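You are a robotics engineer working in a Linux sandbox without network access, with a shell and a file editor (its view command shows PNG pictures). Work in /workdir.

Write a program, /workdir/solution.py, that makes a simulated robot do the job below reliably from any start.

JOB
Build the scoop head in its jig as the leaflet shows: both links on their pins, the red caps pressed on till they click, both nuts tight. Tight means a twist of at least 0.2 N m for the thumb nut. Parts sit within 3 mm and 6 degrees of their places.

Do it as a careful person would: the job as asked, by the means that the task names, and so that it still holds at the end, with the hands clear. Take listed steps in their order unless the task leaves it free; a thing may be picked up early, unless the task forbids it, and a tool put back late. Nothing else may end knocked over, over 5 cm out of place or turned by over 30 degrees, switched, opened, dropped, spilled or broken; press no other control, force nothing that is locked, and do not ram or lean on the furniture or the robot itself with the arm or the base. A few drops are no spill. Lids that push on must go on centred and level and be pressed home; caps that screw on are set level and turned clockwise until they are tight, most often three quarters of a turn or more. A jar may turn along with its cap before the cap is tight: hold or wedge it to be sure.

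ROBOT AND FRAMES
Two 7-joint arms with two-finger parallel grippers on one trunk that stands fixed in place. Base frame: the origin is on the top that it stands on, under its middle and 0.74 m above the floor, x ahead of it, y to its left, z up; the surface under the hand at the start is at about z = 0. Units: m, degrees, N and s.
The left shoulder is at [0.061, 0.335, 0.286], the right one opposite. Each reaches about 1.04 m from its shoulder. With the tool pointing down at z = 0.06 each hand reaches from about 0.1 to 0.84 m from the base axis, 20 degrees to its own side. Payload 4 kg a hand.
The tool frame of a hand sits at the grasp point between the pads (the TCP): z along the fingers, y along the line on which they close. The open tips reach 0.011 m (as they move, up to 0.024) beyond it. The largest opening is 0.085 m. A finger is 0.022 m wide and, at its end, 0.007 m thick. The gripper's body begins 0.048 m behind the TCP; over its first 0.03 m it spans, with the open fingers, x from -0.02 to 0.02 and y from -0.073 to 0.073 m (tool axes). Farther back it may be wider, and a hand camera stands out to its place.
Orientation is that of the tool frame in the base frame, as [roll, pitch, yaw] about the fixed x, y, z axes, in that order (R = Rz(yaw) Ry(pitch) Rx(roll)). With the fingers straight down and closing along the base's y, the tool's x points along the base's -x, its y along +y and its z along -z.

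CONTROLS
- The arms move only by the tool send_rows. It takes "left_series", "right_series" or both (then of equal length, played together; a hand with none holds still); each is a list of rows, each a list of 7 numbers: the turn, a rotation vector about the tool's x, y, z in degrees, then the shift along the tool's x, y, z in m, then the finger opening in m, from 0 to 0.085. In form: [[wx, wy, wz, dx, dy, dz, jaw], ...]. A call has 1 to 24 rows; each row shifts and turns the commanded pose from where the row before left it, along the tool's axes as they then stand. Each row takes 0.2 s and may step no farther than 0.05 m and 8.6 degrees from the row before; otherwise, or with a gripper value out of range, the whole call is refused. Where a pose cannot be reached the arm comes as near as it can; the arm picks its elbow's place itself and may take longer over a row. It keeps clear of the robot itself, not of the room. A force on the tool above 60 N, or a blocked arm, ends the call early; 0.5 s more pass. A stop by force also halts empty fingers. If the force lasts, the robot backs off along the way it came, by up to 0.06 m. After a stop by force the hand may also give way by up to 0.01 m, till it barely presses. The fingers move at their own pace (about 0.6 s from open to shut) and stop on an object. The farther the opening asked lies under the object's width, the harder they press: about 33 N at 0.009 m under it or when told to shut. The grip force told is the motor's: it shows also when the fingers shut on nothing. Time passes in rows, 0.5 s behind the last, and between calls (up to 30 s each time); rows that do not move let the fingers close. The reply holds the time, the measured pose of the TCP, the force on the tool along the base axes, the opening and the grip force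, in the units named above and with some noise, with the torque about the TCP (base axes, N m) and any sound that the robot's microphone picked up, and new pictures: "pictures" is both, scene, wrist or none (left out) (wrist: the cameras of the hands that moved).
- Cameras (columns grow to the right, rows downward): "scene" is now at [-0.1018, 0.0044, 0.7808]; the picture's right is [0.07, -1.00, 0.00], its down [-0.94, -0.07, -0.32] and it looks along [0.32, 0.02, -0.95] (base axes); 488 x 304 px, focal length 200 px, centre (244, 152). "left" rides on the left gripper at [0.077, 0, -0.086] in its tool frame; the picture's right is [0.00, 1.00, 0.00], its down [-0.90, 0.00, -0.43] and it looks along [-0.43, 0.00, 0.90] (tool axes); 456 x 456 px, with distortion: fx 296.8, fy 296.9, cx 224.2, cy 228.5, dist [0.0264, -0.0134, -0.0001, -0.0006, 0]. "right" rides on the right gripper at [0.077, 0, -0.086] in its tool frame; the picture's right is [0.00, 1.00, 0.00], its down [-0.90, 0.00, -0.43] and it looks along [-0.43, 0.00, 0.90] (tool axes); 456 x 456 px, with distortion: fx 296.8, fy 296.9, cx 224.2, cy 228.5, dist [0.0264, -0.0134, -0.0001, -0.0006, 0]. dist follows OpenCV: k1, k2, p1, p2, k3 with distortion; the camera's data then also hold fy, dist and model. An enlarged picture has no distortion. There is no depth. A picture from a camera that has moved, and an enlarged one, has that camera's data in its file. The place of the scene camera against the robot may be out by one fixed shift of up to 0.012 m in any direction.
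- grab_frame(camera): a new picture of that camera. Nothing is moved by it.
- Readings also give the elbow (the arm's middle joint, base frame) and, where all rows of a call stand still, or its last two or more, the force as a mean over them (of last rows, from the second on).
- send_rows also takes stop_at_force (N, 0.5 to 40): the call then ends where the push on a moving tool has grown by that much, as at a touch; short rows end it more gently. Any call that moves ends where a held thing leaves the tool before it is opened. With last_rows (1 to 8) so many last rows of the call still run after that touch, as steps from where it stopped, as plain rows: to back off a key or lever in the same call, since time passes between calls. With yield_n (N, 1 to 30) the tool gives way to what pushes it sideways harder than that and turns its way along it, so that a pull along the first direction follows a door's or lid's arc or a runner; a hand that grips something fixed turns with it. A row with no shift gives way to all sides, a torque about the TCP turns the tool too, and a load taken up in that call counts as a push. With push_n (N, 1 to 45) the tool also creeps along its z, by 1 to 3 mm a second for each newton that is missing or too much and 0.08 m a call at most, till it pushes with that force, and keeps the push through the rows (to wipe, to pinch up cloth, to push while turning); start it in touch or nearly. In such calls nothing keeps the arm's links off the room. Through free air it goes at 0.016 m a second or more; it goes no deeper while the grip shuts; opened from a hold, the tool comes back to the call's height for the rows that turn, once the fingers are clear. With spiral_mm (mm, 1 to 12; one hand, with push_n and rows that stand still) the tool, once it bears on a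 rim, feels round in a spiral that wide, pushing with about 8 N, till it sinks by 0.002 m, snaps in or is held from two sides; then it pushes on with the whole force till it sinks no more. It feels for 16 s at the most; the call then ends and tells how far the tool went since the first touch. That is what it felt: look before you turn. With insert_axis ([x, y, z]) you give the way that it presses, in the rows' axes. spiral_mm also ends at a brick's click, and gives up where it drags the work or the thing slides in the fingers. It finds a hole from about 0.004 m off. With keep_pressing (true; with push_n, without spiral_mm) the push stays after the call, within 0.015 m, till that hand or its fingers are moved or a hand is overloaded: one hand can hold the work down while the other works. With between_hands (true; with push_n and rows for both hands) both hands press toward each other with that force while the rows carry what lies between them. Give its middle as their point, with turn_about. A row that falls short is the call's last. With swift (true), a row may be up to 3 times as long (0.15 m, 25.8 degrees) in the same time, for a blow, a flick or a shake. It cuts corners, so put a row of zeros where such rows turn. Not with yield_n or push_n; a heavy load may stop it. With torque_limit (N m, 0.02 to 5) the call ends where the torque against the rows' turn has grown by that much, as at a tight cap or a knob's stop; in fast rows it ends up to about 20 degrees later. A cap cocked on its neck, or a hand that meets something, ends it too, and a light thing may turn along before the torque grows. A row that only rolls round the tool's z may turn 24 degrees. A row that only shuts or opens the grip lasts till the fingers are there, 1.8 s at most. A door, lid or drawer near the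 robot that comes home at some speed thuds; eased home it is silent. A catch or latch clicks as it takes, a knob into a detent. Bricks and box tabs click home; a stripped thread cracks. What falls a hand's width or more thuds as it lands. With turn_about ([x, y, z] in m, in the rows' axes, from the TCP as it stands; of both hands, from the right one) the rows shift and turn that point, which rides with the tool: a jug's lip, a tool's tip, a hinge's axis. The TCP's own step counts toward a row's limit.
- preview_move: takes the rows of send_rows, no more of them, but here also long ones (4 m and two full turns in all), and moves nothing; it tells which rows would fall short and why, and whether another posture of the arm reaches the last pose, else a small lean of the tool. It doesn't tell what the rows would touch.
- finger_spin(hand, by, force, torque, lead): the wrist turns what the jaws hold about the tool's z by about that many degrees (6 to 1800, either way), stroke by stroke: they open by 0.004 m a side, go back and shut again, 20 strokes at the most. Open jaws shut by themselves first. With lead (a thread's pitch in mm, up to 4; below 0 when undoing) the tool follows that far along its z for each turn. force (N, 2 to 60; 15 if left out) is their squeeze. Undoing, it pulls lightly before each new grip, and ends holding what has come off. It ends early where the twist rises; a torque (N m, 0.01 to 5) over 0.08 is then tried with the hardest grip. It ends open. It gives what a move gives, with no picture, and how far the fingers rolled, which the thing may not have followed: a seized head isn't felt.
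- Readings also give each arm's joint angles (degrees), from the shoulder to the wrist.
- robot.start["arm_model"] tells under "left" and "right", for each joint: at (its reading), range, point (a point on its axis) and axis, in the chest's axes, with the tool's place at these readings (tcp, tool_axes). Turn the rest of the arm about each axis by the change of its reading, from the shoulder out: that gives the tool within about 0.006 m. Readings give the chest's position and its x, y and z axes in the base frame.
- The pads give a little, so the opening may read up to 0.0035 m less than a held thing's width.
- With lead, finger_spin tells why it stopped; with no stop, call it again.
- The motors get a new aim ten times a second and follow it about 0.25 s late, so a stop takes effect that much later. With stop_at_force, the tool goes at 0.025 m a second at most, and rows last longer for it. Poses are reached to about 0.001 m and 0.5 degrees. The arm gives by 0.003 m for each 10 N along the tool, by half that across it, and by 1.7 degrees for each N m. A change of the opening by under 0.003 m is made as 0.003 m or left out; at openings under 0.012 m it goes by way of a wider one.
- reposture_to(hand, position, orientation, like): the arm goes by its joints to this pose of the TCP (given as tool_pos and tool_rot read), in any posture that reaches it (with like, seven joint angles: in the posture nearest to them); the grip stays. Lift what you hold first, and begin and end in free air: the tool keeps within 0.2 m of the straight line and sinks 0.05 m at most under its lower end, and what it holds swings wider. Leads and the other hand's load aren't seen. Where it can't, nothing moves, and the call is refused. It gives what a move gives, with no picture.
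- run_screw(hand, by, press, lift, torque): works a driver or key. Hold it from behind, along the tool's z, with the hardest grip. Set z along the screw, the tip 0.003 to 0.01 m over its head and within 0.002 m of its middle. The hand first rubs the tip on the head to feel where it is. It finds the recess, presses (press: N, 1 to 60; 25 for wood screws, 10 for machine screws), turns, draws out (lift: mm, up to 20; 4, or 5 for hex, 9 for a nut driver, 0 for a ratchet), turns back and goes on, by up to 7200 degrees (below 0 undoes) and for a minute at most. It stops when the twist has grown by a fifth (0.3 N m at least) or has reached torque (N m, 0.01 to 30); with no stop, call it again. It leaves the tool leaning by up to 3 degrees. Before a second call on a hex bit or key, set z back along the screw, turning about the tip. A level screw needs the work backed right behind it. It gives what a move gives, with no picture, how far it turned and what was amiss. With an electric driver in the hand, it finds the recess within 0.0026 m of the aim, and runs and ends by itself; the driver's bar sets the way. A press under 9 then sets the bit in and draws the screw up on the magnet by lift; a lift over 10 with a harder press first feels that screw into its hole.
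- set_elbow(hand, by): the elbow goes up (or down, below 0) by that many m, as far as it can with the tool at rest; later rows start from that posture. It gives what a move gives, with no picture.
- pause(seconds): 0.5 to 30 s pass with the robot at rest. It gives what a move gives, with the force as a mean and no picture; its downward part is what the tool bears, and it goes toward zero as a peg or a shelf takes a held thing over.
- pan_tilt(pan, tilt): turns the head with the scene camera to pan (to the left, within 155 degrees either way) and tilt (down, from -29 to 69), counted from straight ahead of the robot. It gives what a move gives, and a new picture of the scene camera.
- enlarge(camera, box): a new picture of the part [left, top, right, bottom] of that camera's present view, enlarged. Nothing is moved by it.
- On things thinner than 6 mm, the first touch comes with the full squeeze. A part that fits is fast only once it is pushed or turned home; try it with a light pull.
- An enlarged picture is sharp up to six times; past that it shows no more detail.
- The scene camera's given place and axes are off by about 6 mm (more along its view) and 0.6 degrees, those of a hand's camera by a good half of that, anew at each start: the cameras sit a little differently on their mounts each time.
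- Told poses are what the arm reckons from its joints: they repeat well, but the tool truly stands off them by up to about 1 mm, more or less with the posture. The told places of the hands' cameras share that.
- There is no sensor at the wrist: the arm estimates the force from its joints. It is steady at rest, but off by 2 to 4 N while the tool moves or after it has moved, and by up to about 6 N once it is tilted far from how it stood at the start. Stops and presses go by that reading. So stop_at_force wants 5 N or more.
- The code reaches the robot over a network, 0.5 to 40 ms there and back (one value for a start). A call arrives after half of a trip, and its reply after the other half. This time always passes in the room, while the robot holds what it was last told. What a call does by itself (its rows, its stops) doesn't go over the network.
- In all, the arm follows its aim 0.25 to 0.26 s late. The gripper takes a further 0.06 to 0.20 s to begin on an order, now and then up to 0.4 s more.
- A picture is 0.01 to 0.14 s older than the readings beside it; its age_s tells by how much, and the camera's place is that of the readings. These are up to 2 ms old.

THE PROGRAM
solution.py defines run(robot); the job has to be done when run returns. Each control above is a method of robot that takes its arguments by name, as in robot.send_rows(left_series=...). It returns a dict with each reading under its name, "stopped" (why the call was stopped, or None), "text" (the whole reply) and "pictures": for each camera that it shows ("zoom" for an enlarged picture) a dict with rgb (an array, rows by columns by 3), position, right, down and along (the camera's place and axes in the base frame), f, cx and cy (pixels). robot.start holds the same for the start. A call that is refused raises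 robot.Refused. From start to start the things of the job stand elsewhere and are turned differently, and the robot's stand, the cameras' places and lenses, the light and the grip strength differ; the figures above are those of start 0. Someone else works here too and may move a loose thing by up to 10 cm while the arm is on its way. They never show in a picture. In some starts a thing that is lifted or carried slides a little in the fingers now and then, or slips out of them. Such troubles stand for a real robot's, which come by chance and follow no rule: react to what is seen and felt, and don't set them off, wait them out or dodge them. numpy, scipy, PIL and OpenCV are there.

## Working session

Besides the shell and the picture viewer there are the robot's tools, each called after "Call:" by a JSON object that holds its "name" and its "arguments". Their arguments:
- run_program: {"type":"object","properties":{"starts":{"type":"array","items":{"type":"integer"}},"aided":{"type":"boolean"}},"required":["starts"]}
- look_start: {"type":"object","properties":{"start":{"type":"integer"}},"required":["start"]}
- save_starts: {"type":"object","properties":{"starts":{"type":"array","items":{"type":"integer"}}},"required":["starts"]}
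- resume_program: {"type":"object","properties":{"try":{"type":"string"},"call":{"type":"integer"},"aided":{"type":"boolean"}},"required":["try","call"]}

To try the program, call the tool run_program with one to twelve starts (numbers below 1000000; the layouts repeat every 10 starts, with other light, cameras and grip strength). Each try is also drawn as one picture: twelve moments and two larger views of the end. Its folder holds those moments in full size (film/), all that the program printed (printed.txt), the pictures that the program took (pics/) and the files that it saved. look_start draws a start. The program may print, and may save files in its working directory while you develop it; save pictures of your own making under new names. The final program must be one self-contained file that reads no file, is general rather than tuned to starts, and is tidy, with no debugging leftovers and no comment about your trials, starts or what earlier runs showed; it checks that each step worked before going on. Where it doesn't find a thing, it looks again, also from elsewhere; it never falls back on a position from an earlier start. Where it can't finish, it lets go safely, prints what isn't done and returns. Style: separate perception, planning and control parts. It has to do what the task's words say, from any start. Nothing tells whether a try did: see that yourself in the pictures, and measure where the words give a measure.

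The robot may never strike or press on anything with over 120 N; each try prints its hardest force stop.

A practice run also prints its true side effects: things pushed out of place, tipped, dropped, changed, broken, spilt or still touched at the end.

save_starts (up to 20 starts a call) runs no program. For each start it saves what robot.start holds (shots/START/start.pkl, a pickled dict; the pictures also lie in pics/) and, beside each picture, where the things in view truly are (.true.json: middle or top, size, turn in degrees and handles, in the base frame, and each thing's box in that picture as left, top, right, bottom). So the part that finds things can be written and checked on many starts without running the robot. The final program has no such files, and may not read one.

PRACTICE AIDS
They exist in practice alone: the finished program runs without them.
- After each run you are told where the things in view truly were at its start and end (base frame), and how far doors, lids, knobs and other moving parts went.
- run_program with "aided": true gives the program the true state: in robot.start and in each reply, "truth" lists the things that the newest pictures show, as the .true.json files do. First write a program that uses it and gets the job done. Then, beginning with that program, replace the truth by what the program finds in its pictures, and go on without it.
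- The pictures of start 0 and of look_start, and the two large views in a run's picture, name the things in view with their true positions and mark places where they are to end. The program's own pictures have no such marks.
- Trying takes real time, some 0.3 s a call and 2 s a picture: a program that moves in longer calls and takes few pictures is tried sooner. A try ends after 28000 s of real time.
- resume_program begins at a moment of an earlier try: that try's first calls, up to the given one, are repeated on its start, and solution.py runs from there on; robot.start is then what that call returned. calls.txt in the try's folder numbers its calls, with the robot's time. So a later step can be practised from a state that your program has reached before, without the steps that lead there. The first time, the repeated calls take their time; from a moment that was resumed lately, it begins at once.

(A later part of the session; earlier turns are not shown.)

```bash
cd /workdir && cat src/70_job.py
```

```text
# =============================================================================
# The job
# =============================================================================

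@dataclass
class Step:
    """One part of the leaflet's order. Heights are in the jig's frame."""
    name: str
    shape: Shape
    seat: object        # gives the part's pose in the jig from the parts fitted so far
    entry: float        # the top of what it goes over
    short: float = 0.0  # how far above its seat it is let go, where the fingers have no room
    slack: float = 2.0  # how near its seat it has to come to count as over its pins


FEELING_PATH = [(0, 1.2), (0, 0), (0, -1.3), (1.2, -0.6), (1.2, 0.6), (0, 1.8), (-1.2, 0.9), (-1.2, -0.9),
                (0, -2.3), (2.2, -1), (2.2, 1), (0, 2.7), (-2.2, 1), (-2.2, -1)]


def jaw_pin(fitted, side):
    return carry(fitted[JAWS[side].name].pose, (JAW_PIN[0], side * JAW_PIN[1], 0))[:2]


def link_seat(fitted, side):
    """Between the slider's pin and the jaw's, true to the jaw's, which it meets first."""
    front, back = jaw_pin(fitted, side), carry(fitted["slider"].pose, (0, side * SLIDER_PIN_Y, 0))[:2]
    along = (front - back) / math.dist(front, back)
    return flat(*front - along * LINK_SPAN / 2, LINK_LEVEL, math.degrees(math.atan2(along[1], along[0])))


def leaflet_steps():
    sides, studs = {"left": 1, "right": -1}.items(), dict(zip(("front", "back"), STUD_XS)).items()
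    pin_top = PLATE_TOP + JAW_PIN_TOP
    return [
        *(Step(f"{name} jaw", JAWS[side], lambda _, s=side: flat(0, s * PIVOT_Y, PLATE_TOP, s * 0.6), PIVOT_TOP,
               7.5 * (side < 0)) for name, side in sides),
        *(Step(f"{name} bush", BUSH, lambda _, x=x: shift(x, 0, BLOCK_TOP), STUD_TOP) for name, x in studs),
        Step("slider", SLIDER, lambda _: shift(SLIDER_X - 4, 0, BLOCK_TOP), STUD_TOP),
        *(Step(f"{name} link", LINK, lambda fitted, s=side: link_seat(fitted, s), pin_top) for name, side in sides),
        *(Step(f"{name} cap", CAP, lambda fitted, s=side: shift(*jaw_pin(fitted, s), CAP_LEVEL), pin_top)
          for name, side in sides),
        Step("cover", COVER, lambda _: shift(z=COVER_LEVEL), STUD_TOP),
        *(Step(f"{name} nut", NUT, lambda _, x=x: shift(x, 0, NUT_LEVEL), STUD_TOP) for name, x in studs)]


class Worker:
    """Moves the hands about the table, looks for things and carries them."""

    def __init__(self, robot):
        self.rig = Rig(robot)
        view = self.rig.overview()
        self.scene = Scene(view)
        self.scene.update(view)

    # ---- getting about ----

    def room(self, hand, leave_out=(), as_if_alone=False):
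        other = self.rig.other(hand)
        return Room(hand.model, self.scene, other.model.column if as_if_alone else other.body, leave_out)

    def try_to_go(self, hand, goal):
        room = self.room(hand)
        hand.tidy_posture(room)
        outline = np.r_[hand.outline, finger_balls(hand.opening)] if not hand.held else hand.outline
        route = find_route(room, hand.tool, goal, outline, 35 if hand.held else 45)
        if route is not None:
            hand.waiting = False
            hand.fly(route, room)
        return route is not None

    def go(self, hand, goal):
        """Takes a hand through the air. The other arm makes way if it has to."""
        if not self.try_to_go(hand, goal):
            self.make_way(self.rig.other(hand))
            if not self.try_to_go(hand, goal):
                raise Trouble(f"no way was found for the {hand.name} arm")

    def make_way(self, hand):
        if not hand.waiting:
            hand.waiting = any(self.try_to_go(hand, pose) for pose in waiting_poses(self.room(hand), hand.outline)[:12])

    # ---- looking ----

    def look(self, hand, points, attitude, distance=225.0):
        """A wide view of some points, from about that attitude."""
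        candidates = sorted([shift(*-attitude[:3, 3]) @ attitude, *attitudes(30, (0, 20, 40))],
                            key=lambda other: angle_between(attitude, other) + 180 - lean_of(other))
        room = self.room(hand, as_if_alone=True)
        for pose in itertools.islice(viewpoints(room, hand.mount, hand.outline, points, distance, candidates), 4):
            with suppress(Trouble):
                self.go(hand, pose)
                return hand.picture()
        raise Trouble(f"the {hand.name} hand found no place to look from")

    def calibrate(self, hand):
        """Learns how the hand's camera sits, from several views of the jig."""
        scene, sightings = self.scene, []
        points = carry(scene.jig.pose, at_height(rectangle(-130, 70, -40, 40), 20))
        poses = list(viewpoints(self.room(hand, as_if_alone=True), hand.mount, hand_balls(WIDEST_OPENING), points, 270,
                                attitudes(30, (0, 20, 35)), 10))
        hand.opening = WIDEST_OPENING
        for pose in sorted(spread_out(poses, 4), key=lambda pose: hand.model.to_polar(pose)[5]):
            with suppress(Trouble):
                self.go(hand, pose)
                view = hand.picture()
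                guess = scene.jig.pose if sightings else search_colours(view, JIG, carry(scene.jig.pose, JIG.anchor), 40)
                fit = fit_edges([view], JIG, guess, firmness(8, 8, 8, 1, 1, 3), 8, solids_of(scene.assembly()[1:]))
                if fit.support > 0.45:
                    sightings.append((hand.tool.copy(), fit))
                    scene.jig.pose = fit.pose
        if len(sightings) < 2:
            raise Trouble(f"the {hand.name} camera did not find the jig")
        hand.mount, scene.jig.pose = calibrate(hand.mount, scene.jig.pose, sightings)
        hand.calibrated = True

    def search(self, found):
        """Looks over the parts of the table not yet seen, then over all of it, until `found()`."""
        scene = self.scene
        for _ in range(2):
            hidden = solids_of(scene.assembly()[:1] + [scene.leaflet] * bool(scene.leaflet))
            scene.seen |= hidden.distance(scene.cells + (0, 0, 5)) < 10
            while not found() and not scene.seen.all():
                cells = np.flatnonzero(~scene.seen)
                options = [(hand, *search_view(self.room(hand, as_if_alone=True), hand.mount, hand.outline,
                                               scene.cells[cells])) for hand in self.rig.hands]
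                hand, pose, seen = max(options, key=lambda option: option[2].sum())
                if seen.sum() < 3:
                    break
                scene.seen[cells[seen]] = True
                with suppress(Trouble):
                    self.go(hand, pose)
                    scene.update(hand.picture())
            if found():
                return
            scene.seen[:] = False
            scene.update(self.rig.overview())
        if not found():
            raise GiveUp("a part is nowhere to be seen")

    def look_at_part(self, hand, plan):
        """Finds the plan's part again from close by."""
        part = plan.part
        view = self.look(hand, carry(part.pose, part.shape.marks[::5]), plan.grasp)
        self.scene.update(view)
        found = self.scene.nearest(part.shape, part.centre, 150)
        if found is None or found is part:
            if found:
                self.scene.loose.remove(part)
            raise Trouble(f"the {part.shape.name} is not where it was")
        return found, view

    def look_at_load(self, hand):
        """Measures how the part lies in the fingers."""
        held = hand.held
        pose = hand.tool @ held.pose
        view = hand.picture(carry(pose, held.shape.centre), held.shape.radius + 14)
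        yaw = 3 if held.shape in JAWS.values() else 0.5 if held.shape.symmetry else 0.1
        fit = fit_edges([view], held.shape, hand.tool @ held.pose, firmness(1.5, 0.5, 0.8, 0.3, 0.7, yaw), 2)
        held.pose = inv(hand.tool) @ fit.pose
        return view

    # ---- choosing ----

    def choose(self, parts, seat, hands):
        """The best plan to get one of these parts to the seat, or to a place from which it can get there."""
        def effort(hand, plan):
            spins = [hand.model.to_polar(pose)[5] for pose in (hand.tool, plan.grasp, plan.goal @ plan.hold)]
            return (abs(np.diff(spins)).sum() / 20 + apart(plan.grasp, shift(*hand.model.shoulder)) / 60
                    + 8 * hand.waiting + 8 * (not hand.calibrated))

        shape = parts[0].shape
        seat = self.scene.jig.pose @ seat
        ways = {hand: seatings(self.room(hand, parts, True), shape, seat) for hand in self.rig.hands}
        rooms = {(hand, part): self.room(hand, [part], True) for hand in self.rig.hands for part in parts}
        plans = [(hand, plan) for hand in hands for part in parts
                 for plan in direct_plans(rooms[hand, part], part, ways[hand])]
        plans.sort(key=lambda item: effort(*item) - item[1].merit)
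        staged = ((hand, plan) for part in parts for plan in staging_plans(
            [rooms[hand, part] for hand in self.rig.hands], self.scene, part, list(ways.values()))
            for hand in hands if hand.model is plan.arm)
        for hand, plan in itertools.chain(plans[:4], itertools.islice(staged, 12)):
            if can_carry(rooms[hand, plan.part], plan):
                return hand, plan
        raise Trouble(f"no way was found to take the {shape.name}")

    # ---- handling ----

    def pick(self, hand, plan, first_view):
        part, shape = plan.part, plan.part.shape
        over = shape.height - shape.grip.top + shape.grip.depth + 10
        hand.opening = plan.opening
        self.go(hand, lifted(plan.grasp, hand_balls(plan.opening)))
        hand.line(raised(plan.grasp, over), 20)
        view = hand.picture(part.centre, shape.radius + 12)
        others = solids_of([thing for thing in self.scene.loose if thing is not part and thing.shape is not BOARD]
                           + self.scene.assembly()).grown(-1)
        part.pose = measure_loose([first_view, view], part, others).pose
        share, sureness = colour_match(view, part)
        if sureness < 0.55:
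            raise Trouble(f"the {shape.name} has moved")
        hand.align(raised(plan.grasp, over))
        if hand.lower(hand.tool[2, 3] - plan.grasp[2, 3], 8):
            raise Trouble(f"the fingers met something at the {shape.name}")
        hand.set_opening(0)
        pose = inv(hand.tool) @ part.pose @ plan.spin
        slip = to_step(plan.hold @ pose)
        slip[[1, 3, 5]] = 0, 0, slip[5] * (shape in JAWS.values())
        hand.held = Thing(shape, inv(plan.hold) @ from_step(slip))
        self.scene.loose.remove(part)
        hand.check_load()
        hand.rise(gently=8)
        hand.check_load()

    def put_down(self, hand, pose):
        held = hand.held
        self.go(hand, lifted(pose @ inv(held.pose), hand.outline))
        goal = pose @ inv(held.pose)
        hand.line(raised(goal, 25), 20)
        hand.lower(20, 8)
        hand.lower(8, 6, 1.5)
        self.scene.loose.append(Thing(held.shape, pose))
        hand.release(8)
        hand.rise(gently=16)

    def fetch(self, shape, seat):
        """Gets a part of this kind into a hand that can seat it. Returns the hand and its plan."""
        for _ in range(4):
            self.search(lambda: self.scene.of_kind(shape))
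            hand, plan = self.choose(self.scene.of_kind(shape), seat, self.rig.hands)
            if not hand.calibrated:
                self.calibrate(hand)
            part, view = self.look_at_part(hand, plan)
            try:
                hand, plan = self.choose([part], seat, [hand])
            except Trouble:
                continue
            self.pick(hand, plan, view)
            if plan.direct:
                return hand, plan
            self.put_down(hand, plan.goal)
        raise Trouble(f"the {shape.name} could not be brought to the jig")


class Job(Worker):
    """The steps of the leaflet."""

    def seat_for(self, step, spin):
        """The part's pose in the jig's frame; a round part may be turned as is handy."""
        return step.seat(self.scene.fitted) @ turn(2, 0 if step.shape.symmetry else spin)

    def aim(self, hand, step, spin):
        """Looks at the jig and the held part. Returns the tool's pose with the part in its seat."""
        scene, held = self.scene, hand.held
        aside = shift(y=14 * np.sign(step.seat(scene.fitted)[1, 3]) * (step.shape is LINK))
        self.go(hand, lifted(scene.jig.pose @ self.seat_for(step, spin) @ aside @ inv(held.pose), hand.outline))
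        views = [hand.picture(), self.look_at_load(hand)]
        load = Thing(held.shape, hand.tool @ held.pose).solids
        if not scene.measure_jig(views, load):
            raise Trouble("the jig is not where it was")
        if step.shape in (LINK, CAP):
            scene.measure_linkage(views, load)
        return scene.jig.pose @ self.seat_for(step, spin) @ inv(held.pose)

    def slide_on(self, hand, step, goal):
        """Lowers the part over its pins, feeling for them where it catches. Returns whether it is down."""
        def height():
            return hand.tool[2, 3] - goal[2, 3] - step.short

        hand.lower(height() + 3 * (not step.short), 8, 3)
        for way in np.diff(FEELING_PATH, axis=0, prepend=0):
            before = height()
            if before < step.slack:
                return True
            hand.feel(self.scene.jig.pose[:3, :2] @ way, 6)
            if step.slack < height() < before - 1.5:
                hand.lower(height() + 3 * (not step.short), 12, 3)
        return height() < step.slack

    def insert(self, hand, step, spin):
        for _ in range(3):
            goal = self.aim(hand, step, spin)
            hand.line(lifted(goal, hand.outline), 20)
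            hand.align(raised(goal, step.entry - self.seat_for(step, spin)[2, 3] + 3))
            if self.slide_on(hand, step, goal):
                return goal
            hand.rise(gently=6)
        raise GiveUp(f"the {step.name} did not go on")

    def press_home(self, hand, part, opening):
        """Pushes a part down its pin with the fingertips, one on each side of the pin."""
        hand.line(raised(hand.tool, part.shape.grip.depth + 4), 5)
        hand.set_opening(opening)
        top = (self.scene.jig.pose @ part.pose)[2, 3] + part.shape.grip.top + tip_reach(opening)
        hand.lower(hand.tool[2, 3] - top + 3, 10, 3)
        return hand.tool[2, 3] - top < 1.5

    def inspect(self, hand, step):
        """Looks at a part that has been put in."""
        scene = self.scene
        part = scene.fitted[step.name]
        view = self.look(hand, carry(scene.jig.pose @ part.pose, part.shape.marks[::5]), hand.tool, 170)
        scene.measure_jig([view])
        scene.measure_linkage([view])
        scene.measure_fitted([view], step.name, firmness(1, 1, 1, 0.3, 0.3, 1))

    def do(self, step):
        scene = self.scene
        hand, plan = self.fetch(step.shape, raised(step.seat(scene.fitted), step.short))
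        self.finish(hand, step, yaw_of(inv(scene.jig.pose) @ plan.goal))

    def finish(self, hand, step, spin):
        scene = self.scene
        self.insert(hand, step, spin)
        seat = self.seat_for(step, spin)
        if step.shape is SLIDER:
            hand.line(scene.jig.pose @ shift(3.8, 0, 0.5) @ inv(scene.jig.pose) @ hand.tool, 2)
            seat = shift(3.8) @ seat
        scene.fitted[step.name] = Thing(step.shape, seat)
        hand.release(3 if step.short else 6)
        if step.short:
            self.press_home(hand, scene.fitted[step.name], 9)
        hand.rise(gently=16)
        self.inspect(hand, step)

    def recover(self):
        for hand in self.rig.hands:
            hand.rise(gently=8 * (lowest(hand.tool, hand.outline) < SAFE_LEVEL - 5))

    def run(self):
        self.search(lambda: self.scene.jig)
        for step in leaflet_steps():
            for _ in range(5):
                if step.name in self.scene.fitted:
                    break
                try:
                    self.do(step)
                except Trouble as trouble:
                    print(f"{step.name}: {trouble}")
                    self.recover()
            else:
                raise GiveUp(f"the {step.name} is not in its place")


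def run(robot):
    Job(robot).run()
```

```bash
cd /workdir && cat src/10_geometry.py src/20_models.py
```

```text
"""Builds the scoop head in its jig.

Lengths are in millimetres and angles in degrees; a pose is a 4 x 4 matrix.
The file has five parts: geometry, the models of things, perception, planning
and control. The job itself, in the leaflet's order, comes last.
"""
import itertools
import math
from contextlib import suppress
from dataclasses import dataclass, replace
from functools import cached_property

import cv2
import numpy as np
from scipy.optimize import least_squares
from scipy.spatial import cKDTree
from scipy.spatial.transform import Rotation


# =============================================================================
# Geometry
# =============================================================================

def shift(x=0.0, y=0.0, z=0.0):
    pose = np.eye(4)
    pose[:3, 3] = x, y, z
    return pose


def turn(axis, degrees):
    """A turn about the x (0), y (1) or z (2) axis."""
    c, s = math.cos(math.radians(degrees)), math.sin(math.radians(degrees))
    i, j = (axis + 1) % 3, (axis + 2) % 3
    pose = np.eye(4)
    pose[i, i], pose[i, j], pose[j, i], pose[j, j] = c, -s, s, c
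    return pose


def flat(x=0.0, y=0.0, z=0.0, yaw=0.0):
    return shift(x, y, z) @ turn(2, yaw)


def inv(pose):
    back = np.eye(4)
    back[:3, :3] = pose[:3, :3].T
    back[:3, 3] = -pose[:3, :3].T @ pose[:3, 3]
    return back


def carry(pose, points):
    return np.asarray(points, float) @ pose[:3, :3].T + pose[:3, 3]


def from_step(step):
    """The pose of a six-vector: a shift, then a rotation vector in degrees."""
    pose = shift(*step[:3])
    pose[:3, :3] = cv2.Rodrigues(np.radians(np.asarray(step[3:], float)))[0]
    return pose


def to_step(pose):
    return np.r_[pose[:3, 3], Rotation.from_matrix(pose[:3, :3]).as_rotvec(degrees=True)]


def yaw_of(pose):
    return math.degrees(math.atan2(pose[1, 0], pose[0, 0]))


def lean_of(pose):
    """How far the pose's z axis is from pointing up."""
    return math.degrees(math.acos(np.clip(pose[2, 2], -1, 1)))


def apart(a, b):
    """The level distance between two poses."""
    return float(np.hypot(*(a[:2, 3] - b[:2, 3])))


def raised(pose, by):
    return shift(z=by) @ pose


def wrap(degrees):
    return (degrees + 180.0) % 360.0 - 180.0


def rectangle(x0, x1, y0, y1):
    return np.array([(x0, y0), (x1, y0), (x1, y1), (x0, y1)], float)


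def circle(x, y, radius, count=16):
    angles = np.arange(count) * 2 * np.pi / count
    return np.c_[x + radius * np.cos(angles), y + radius * np.sin(angles)]


def at_height(outline, z):
    return np.c_[outline, np.full(len(outline), float(z))]


class Solids:
    """A union of prisms, each a list of planes with outward normals: its walls, then its two ends."""

    def __init__(self, pieces=()):
        self.pieces = list(pieces)

    @staticmethod
    def prism(outline, bottom, top):
        outline = np.asarray(outline, float)
        sides = np.roll(outline, -1, 0) - outline
        normals = np.c_[sides[:, 1], -sides[:, 0]] / np.hypot(*sides.T)[:, None]
        normals *= np.sign(normals[0] @ (outline[0] - outline.mean(0)))
        walls = np.c_[at_height(normals, 0), -(normals * outline).sum(1)]
        return Solids([np.r_[walls, [(0, 0, 1, -top), (0, 0, -1, bottom)]]])

    def __add__(self, other):
        return Solids(self.pieces + other.pieces)

    def moved(self, pose):
        back = inv(pose)
        return Solids(piece @ back for piece in self.pieces)

    def grown(self, by):
        return Solids(piece - (0, 0, 0, by) for piece in self.pieces)

    @cached_property
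    def _stack(self):
        starts = np.cumsum([0] + [len(piece) for piece in self.pieces[:-1]])
        return np.concatenate(self.pieces).astype(np.float32), starts

    def _heights(self, points):
        planes = self._stack[0]
        return planes[:, :3] @ np.asarray(points, np.float32).T + planes[:, 3:]

    def gaps(self, points):
        """About the distance from each piece (rows) to each point; below 0 inside."""
        starts = self._stack[1]
        ends = starts + [len(piece) - 2 for piece in self.pieces]
        both = np.maximum.reduceat(self._heights(points), np.c_[starts, ends].ravel())
        walls, lids = both[::2], both[1::2]
        return np.where((walls > 0) & (lids > 0), np.hypot(walls, lids), np.maximum(walls, lids))

    def distance(self, points):
        return self.gaps(points).min(0) if self.pieces else np.full(len(points), np.inf)

    def hide(self, eye, points):
        """Which points a piece hides from the eye."""
        if not self.pieces or not len(points):
            return np.zeros(len(points), bool)
        start = self._heights(points)
        slope = self._heights([eye]) - start
        cross = -start / np.where(slope == 0, 1e-9, slope)
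        enter = np.maximum.reduceat(np.where(slope < 0, cross, 0), self._stack[1])
        leave = np.minimum.reduceat(np.where(slope >= 0, cross, 1), self._stack[1])
        return (np.maximum(enter, 0) < np.minimum(leave, 1)).any(0)


def beads(start, end, radius, count=None):
    """Balls (x, y, z, radius) strung along a line."""
    count = count or int(math.dist(start, end) / radius) + 2
    return np.c_[np.linspace(start, end, count), np.full(count, float(radius))]


def carry_balls(pose, balls):
    return np.c_[carry(pose, balls[:, :3]), balls[:, 3]]


def ball_gap(these, those):
    """The least distance between two sets of balls."""
    a, b = these[:, :3], those[:, :3]
    squares = (a * a).sum(1)[:, None] + (b * b).sum(1) - 2 * a @ b.T
    return float((np.sqrt(np.maximum(squares, 0)) - these[:, 3:] - those[:, 3]).min())


def balls_hide(balls, eye, points):
    """Which points a ball hides from the eye."""
    if not len(balls) or not len(points):
        return np.zeros(len(points), bool)
    rays, centres = points - eye, balls[:, :3] - eye
    lengths = np.linalg.norm(rays, axis=1)[:, None]
    along = rays @ centres.T / lengths
    nearest = np.clip(along, 0, lengths)
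    squares = (centres ** 2).sum(1) - 2 * along * nearest + nearest ** 2
    return (squares < balls[:, 3] ** 2).any(1)
# =============================================================================
# Models of the things and of the robot
# =============================================================================

(BLUE, WOOD, NEUTRAL, PALE, DARK, RED, ORANGE, YELLOW, GREEN, NOT_BLUE, NOT_GREEN,
 BLOCKED) = (1 << bit for bit in range(12))


@dataclass(frozen=True)
class Grip:
    """Where a part is held; the fingers close along the part's y axis."""
    places: tuple       # along the part's x axis, the best first
    top: float          # height of the part where it is held
    depth: float        # how far the fingertips reach down from there
    width: float


class Shape:
    """A rigid thing: its solid pieces, the edges it shows and its colours.

    Its frame lies on its underside with z up. `symmetry` is the least turn
    about z that leaves it the same, or 0 for a round thing.
    """

    def __init__(self, name, paint, grain, anchor, symmetry=360, grip=None):
        self.name, self.paint, self.grain = name, paint, grain
        self.anchor, self.symmetry, self.grip = np.array(anchor, float), symmetry, grip
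        self.solids = Solids()
        self.corners = np.empty((0, 3))
        self.marks, self.mark_paints = np.empty((0, 3)), np.empty(0, int)
        self.edges = np.empty((0, 7))    # point, direction, weight
        self.rods = []

    def __repr__(self):
        return self.name

    def block(self, outline, bottom, top):
        self.solids += Solids.prism(outline, bottom, top)
        self.corners = np.r_[self.corners, at_height(outline, bottom), at_height(outline, top)]

    def mark(self, points, paint=None):
        """Points at which a picture should show a colour."""
        self.marks = np.r_[self.marks, points]
        self.mark_paints = np.r_[self.mark_paints, np.full(len(points), paint or self.paint)]

    def patch(self, x0, x1, y0, y1, z, columns, rows, paint=None):
        grid = itertools.product(np.linspace(x0, x1, columns), np.linspace(y0, y1, rows), [z])
        self.mark(np.array(list(grid)), paint)

    def line(self, start, end, weight=1.0):
        self.edges = np.r_[self.edges, edge_samples(start, end, self.grain / 2, weight)]

    def rim(self, outline, z, weight=1.0, closed=True):
        points = at_height(outline, z)
        for start, end in list(zip(points, np.roll(points, -1, 0)))[:None if closed else -1]:
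            self.line(start, end, weight)

    def arc(self, x, y, radius, z, weight=1.0, first=0, last=360):
        count = max(10, int(radius * math.radians(last - first) / self.grain * 2))
        angles = np.radians(first + (np.arange(count) + 0.5) / count * (last - first))
        c, s, one = np.cos(angles), np.sin(angles), np.ones(count)
        samples = np.c_[x + radius * c, y + radius * s, z * one, -s, c, 0 * one, weight * one]
        self.edges = np.r_[self.edges, samples]

    def rod(self, x, y, radius, bottom, top, weight=1.0, bevel=0.0):
        """An upright cylinder, whose outline depends on the eye."""
        self.block(circle(x, y, radius), bottom, top)
        self.rods.append((x, y, radius, bottom, top - bevel, weight))

    def pin(self, x, y, bottom, top):
        self.rod(x, y, 2.97, bottom, top, 0.7, bevel=2)
        self.arc(x, y, 2, top)

    def edges_from(self, eye):
        found = [self.edges]
        for x, y, radius, bottom, top, weight in self.rods:
            distance = math.hypot(eye[0] - x, eye[1] - y)
            if distance > 1.5 * radius:
                for side in (1, -1):
                    angle = math.atan2(eye[1] - y, eye[0] - x) + side * math.acos(radius / distance)
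                    foot = x + radius * math.cos(angle), y + radius * math.sin(angle)
                    found.append(edge_samples((*foot, bottom), (*foot, top), self.grain / 2, weight))
        return np.concatenate(found)

    @cached_property
    def centre(self):
        return (self.corners.min(0) + self.corners.max(0)) / 2

    @cached_property
    def radius(self):
        return float(np.linalg.norm(self.corners - self.centre, axis=1).max())

    @cached_property
    def height(self):
        return float(self.corners[:, 2].max())

    @cached_property
    def balls(self):
        """Small balls that stand in for the thing while it is carried."""
        points = np.r_[self.marks, self.corners[::2]]
        return np.c_[points, np.zeros(len(points))]


def edge_samples(start, end, spacing, weight):
    start, end = np.asarray(start, float), np.asarray(end, float)
    length = np.linalg.norm(end - start)
    count = max(2, round(length / spacing))
    points = start + np.outer((np.arange(count) + 1) / (count + 1), end - start)
    return np.c_[points, np.tile(np.r_[(end - start) / length, weight], (count, 1))]


PIVOT_Y, PIVOT_TOP = 14.0, 78.0
STUD_XS, STUD_TOP = (-75.0, -125.0), 97.0
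PLATE_TOP, BLOCK_TOP, LINK_LEVEL, CAP_LEVEL, COVER_LEVEL, NUT_LEVEL = 21.3, 52.0, 61.0, 69.0, 71.0, 79.0
JAW_PIN, JAW_PIN_TOP = (21.0, 22.0), 57.5
SLIDER_PIN_Y, SLIDER_PIN_TOP, SLIDER_X = 12.0, 17.6, -45.0
LINK_SPAN = 70.25


def make_jig():
    """The origin lies between the pivots; x runs from the studs to the pad."""
    shape = Shape("jig", WOOD, 10, (-30, 0, 15.6))
    board = rectangle(-164.5, 104.4, -65.6, 65.6)
    shape.block(board, 0, 15.6)
    shape.rim(board, 15.6, 0.7)
    shape.rim(rectangle(-125.3, -45, -58.3, -42), 15.7, 3)
    boxes = [(13.8, 95, -45.9, 45.9, 15.6, PLATE_TOP), (-152, 12.9, -26, 26, 15.6, PLATE_TOP),
             (-143.5, -32.6, -19.9, 19.9, PLATE_TOP, BLOCK_TOP),
             (-31, -13.3, 26, 46, 15.6, 24), (-31, -13.3, -46, -26, 15.6, 24)]
    for *sides, bottom, top in boxes:
        shape.block(rectangle(*sides), bottom, top)
        shape.rim(rectangle(*sides), top)
    for side in (1, -1):
        shape.pin(0, side * PIVOT_Y, PLATE_TOP, PIVOT_TOP)
        shape.rod(42, side * 52.5, 5, 15.6, 37.8, 0.5, bevel=2)
        shape.patch(-145, 85, side * 62, side * 62, 15.6, 12, 1)
    for x in STUD_XS:
        shape.pin(x, 0, BLOCK_TOP, STUD_TOP)
    shape.patch(-160, 101, -45, 45, 15.6, 2, 6)
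    shape.patch(22, 88, -38, 38, PLATE_TOP, 5, 5, NEUTRAL)
    shape.patch(-135, 0, -12, 12, BLOCK_TOP, 6, 2, NEUTRAL)
    return shape


def make_jaw(side):
    """The jaw for the pivot on that side; the origin is the middle of its hub."""
    top = 39.6
    shape = Shape("left jaw" if side > 0 else "right jaw", DARK | NEUTRAL, 6, (57.2, side * 1.4, top),
                  grip=Grip((-3.0, -5.0), top, 11.0, 18.0))
    mirror = np.array([1, side])
    body = mirror * np.array([(91.5, -13.4), (88.7, 3.7), (78.8, 18.6), (62, 28.6), (42.2, 31.6),
                              (24.1, 30.6), (12, 25.5), (12, -13.4)])
    shape.block(body, 0, top)
    shape.rim(body[:7], top, closed=False)
    shape.rim(body[:7], 0, 0.3, closed=False)
    shape.rim(mirror * rectangle(39.9, 74.5, -9.37, 12.15), top + 0.05, 3)
    shape.block(rectangle(6, 12, -6, 6), 0, top)
    shape.rod(0, 0, 9, 0, top)
    shape.arc(0, 0, 9, top, 1.5, 50, 310)
    shape.arc(0, 0, 3.2, top, 0.7)
    shape.pin(JAW_PIN[0], side * JAW_PIN[1], top, JAW_PIN_TOP)
    shape.patch(42.5, 72, side * -7, side * 9.5, top, 6, 4, YELLOW)
    inside = body * 0.9 + 0.1 * body.mean(0)
    inside = np.r_[inside, (inside + np.roll(inside, 1, 0)) / 2, circle(0, 0, 6.5, 8)]
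    shape.mark(at_height(inside, top))
    shape.mark(at_height(inside[::2], 4), shape.paint | YELLOW)
    return shape


def make_bush():
    shape = Shape("bush", YELLOW, 2, (0, 0, 11), 0, Grip((0.0,), 19.0, 14.0, 12.0))
    shape.rod(0, 0, 6, 0, 19)
    shape.arc(0, 0, 6, 19)
    shape.arc(0, 0, 3.2, 19)
    shape.arc(0, 0, 6, 0, 0.3)
    shape.mark(at_height(circle(0, 0, 4.7, 12), 19))
    for z in (3, 10):
        shape.mark(at_height(circle(0, 0, 4.5, 8), z), YELLOW | DARK)
    return shape


def make_slider():
    """The origin lies between the two pins."""
    top = 9.0
    shape = Shape("slider", PALE, 4, (-48, 0, top), grip=Grip((-50.0, -35.0, -70.0), top, 7.0, 26.2))
    outline = [(9, -19.1), (9, 19.1), (-9, 19.1), (-9, 13.1), (-111, 13.1), (-111, -13.1),
               (-9, -13.1), (-9, -19.1)]
    shape.rim(outline, top)
    shape.rim(outline, 0, 0.3)
    shape.block(rectangle(-9, 9, -19.1, 19.1), 0, top)
    for x0, x1 in ((-12.75, -9), (-62.8, -36.8), (-111, -86.9)):
        shape.block(rectangle(x0, x1, -6.3, 6.3), 0, top)
    for x0, x1 in ((-36.8, -12.75), (-86.9, -62.8)):
        shape.rim(rectangle(x0, x1, -6.3, 6.3), top)
        shape.patch(x0 + 7, x1 - 7, 0, 0, top / 2, 3, 1, BLUE | DARK | WOOD | GREEN)
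    for side in (1, -1):
        shape.block(rectangle(-111, -9, side * 6.3, side * 13.1), 0, top)
        shape.pin(0, side * SLIDER_PIN_Y, top, SLIDER_PIN_TOP)
    shape.patch(-108, -12, -10, 10, top, 12, 2)
    shape.patch(-6, 6, -17, 17, top, 3, 2)
    shape.patch(-6, 6, -16, 16, top, 2, 2)
    shape.patch(-105, 5, 0, 0, top, 3, 1)
    return shape


def make_link():
    top, half = 8.0, LINK_SPAN / 2
    shape = Shape("link", ORANGE, 3, (0, 0, top), 180, Grip((-11.0,), top, 6.4, 11.4))
    shape.block(rectangle(4 - half, half - 4, -5.7, 5.7), 0, top)
    for side in (1, -1):
        shape.line((5 - half, side * 5.7, top), (half - 5, side * 5.7, top))
        shape.line((5 - half, side * 5.7, 0), (half - 5, side * 5.7, 0), 0.3)
        shape.block(circle(side * half, 0, 6.8), 0, top)
        shape.arc(side * half, 0, 6.8, top, 1.5, -20 - 90 * side, 200 - 90 * side)
        shape.arc(side * half, 0, 3.3, top, 1.5)
        shape.mark(at_height(circle(side * half, 0, 5, 6), top))
    shape.patch(7 - half, half - 7, -3.8, 3.8, top, 10, 2)
    return shape


def make_cap():
    shape = Shape("cap", RED, 2, (0, 0, 8), 0, Grip((0.0,), 14.5, 11.5, 14.0))
    shape.rod(0, 0, 7, 0, 14.5, bevel=2.5)
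    shape.arc(0, 0, 7, 12)
    shape.arc(0, 0, 7, 0, 0.5)
    for z in (2, 7, 12):
        shape.mark(at_height(circle(0, 0, 5, 8), z))
    return shape


def make_cover():
    """The origin lies between the two holes for the pivots."""
    top = 8.0
    shape = Shape("cover", GREEN, 6, (-66, 0, top), grip=Grip((-66.0, -85.0, -100.0), top, 6.4, 45.8))
    outline = rectangle(-140, 7.9, -22.9, 22.9)
    shape.block(outline, 0, top)
    shape.rim(outline, top)
    shape.rim(outline, 0, 0.3)
    for x, y in [(0, PIVOT_Y), (0, -PIVOT_Y)] + [(x, 0) for x in STUD_XS]:
        shape.arc(x, y, 3.6, top, 2)
        shape.mark([(x, y, top)] * 2, NOT_GREEN | DARK)
    shape.patch(-137, 5, -20, 20, top, 12, 2)
    shape.patch(-137, 5, -7, 7, top, 5, 2)
    return shape


def make_nut():
    shape = Shape("nut", DARK, 3, (0, 0, 13), 0, Grip((0.0,), 18.0, 12.0, 26.5))
    shape.block(circle(0, 0, 7), 0, 7)
    shape.rod(0, 0, 13.1, 7, 18, 0.7, bevel=1)
    shape.arc(0, 0, 13.0, 17.5)
    shape.arc(0, 0, 3.25, 18, 1.5)
    shape.mark(at_height(circle(0, 0, 7, 8), 17))
    for z in (9, 17):
        shape.mark(at_height(circle(0, 0, 11, 12), z))
    return shape


def make_board():
    """The small wooden board that a link lies on."""
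    shape = Shape("board", WOOD, 10, (0, 0, 8), 180)
    outline = rectangle(-65, 65, -85, 85)
    shape.block(outline, 0, 8)
    shape.rim(outline, 8)
    shape.patch(-60, 60, -80, 80, 8, 7, 9, WOOD | ORANGE)
    return shape


def make_leaflet():
    """A sheet that leans back along its y axis, with its stand under it."""
    shape = Shape("leaflet", NOT_BLUE, 20, (0, 0, 132))
    profile = [(-96.5, 0), (100, 0), (48, 267), (38, 267)]
    shape.solids = Solids.prism(profile, -210, 210).moved(turn(2, 90) @ turn(0, 90))
    shape.corners = np.array([(x, y, z) for x in (-210, 210) for y, z in profile], float)
    sheet = np.array([(-210, -96.5, 2), (210, -96.5, 2), (210, 38, 265), (-210, 38, 265)])
    for start, end in zip(sheet, np.roll(sheet, -1, 0)):
        shape.line(start, end)
    for up in (0.03, 0.12, 0.25, 0.4, 0.6):
        y, z = 134.5 * up - 96.5, 265 * up
        shape.patch(-200, 200, y, y, z, 9, 1)
        shape.patch(-222, 222, y, y, z, 2, 1, BLUE)
    shape.patch(-200, 200, -108, -108, 0, 12, 1, BLUE)
    return shape


JIG, BOARD, LEAFLET = make_jig(), make_board(), make_leaflet()
JAWS = {1: make_jaw(1), -1: make_jaw(-1)}
BUSH, SLIDER, LINK, CAP, COVER, NUT = make_bush(), make_slider(), make_link(), make_cap(), make_cover(), make_nut()
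PARTS_LIST = {JAWS[1]: 1, JAWS[-1]: 1, BUSH: 2, SLIDER: 1, LINK: 2, CAP: 2, COVER: 1, NUT: 2}


@dataclass(eq=False)
class Thing:
    shape: Shape
    pose: np.ndarray

    @property
    def solids(self):
        return self.shape.solids.moved(self.pose)

    @property
    def centre(self):
        return carry(self.pose, self.shape.centre)


def solids_of(things):
    return sum((thing.solids for thing in things), Solids())


# The camera mast and its foot, in the base frame.
MAST = np.r_[beads((-5, 0, 106), (-165, 0, 740), 21), beads((0, 0, 10), (0, 0, 60), 49),
             beads((-90, 14, 106), (57, 14, 106), 18), beads((-90, -14, 106), (57, -14, 106), 18),
             [(-79, 0, 104, 38)]]
HEAD = np.array([(-140.0, 0, 780, 80)])

UPPER_ARM, FOREARM, WRIST_TO_TCP = 420.8, 314.3, 309.4
PAD_HALF_WIDTH, WIDEST_OPENING = 11.0, 85.0


def tip_reach(opening):
    """How far the fingertips stand beyond the TCP; they swing on short links."""
    return math.sqrt(57.5 ** 2 - (opening / 2 - 5.5) ** 2) - 33.1


def finger_balls(opening):
    half, tip = opening / 2, tip_reach(opening)
    pad = [(x, half + 3.6, tip - z, 3.6) for x in (-7.4, -2.5, 2.5, 7.4) for z in (3.6, 8.5, 13.5)]
    pad += [(x, half + 10, tip - z, 3.6) for x in (-4, 0, 4) for z in (8, 13.5)]
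    pad += [(x, half + 6.8, tip - z, 6.8) for x in (-4.5, 4.5) for z in (19, 25, 31)]
    pad += [(x, half + y, tip, 0) for x in (-PAD_HALF_WIDTH, 0, PAD_HALF_WIDTH) for y in (0, 7)]
    knuckle = 55 + opening / 12, -63 - opening / 3.5
    links = [beads((x, *a), (x, *b), 9) for x in (-7, 7) for a, b in
             (((half + 9, tip - 38), (half + 24, tip - 51)), ((half + 24, tip - 51), knuckle))]
    links += [beads((x, half + 7, tip - 45), (x, 13, -77), 9) for x in (-11, 11)]
    finger = np.concatenate([pad] + links)
    return np.r_[finger, finger * (1, -1, 1, 1)]


# The palm, the camera with its bracket and the wrist, in the tool frame.
PALM = np.r_[beads((0, -22, -70), (0, 22, -70), 22), beads((0, 0, -100), (0, 0, -WRIST_TO_TCP), 45),
             beads((50, 0, -135), (85, 0, -108), 26)]
```

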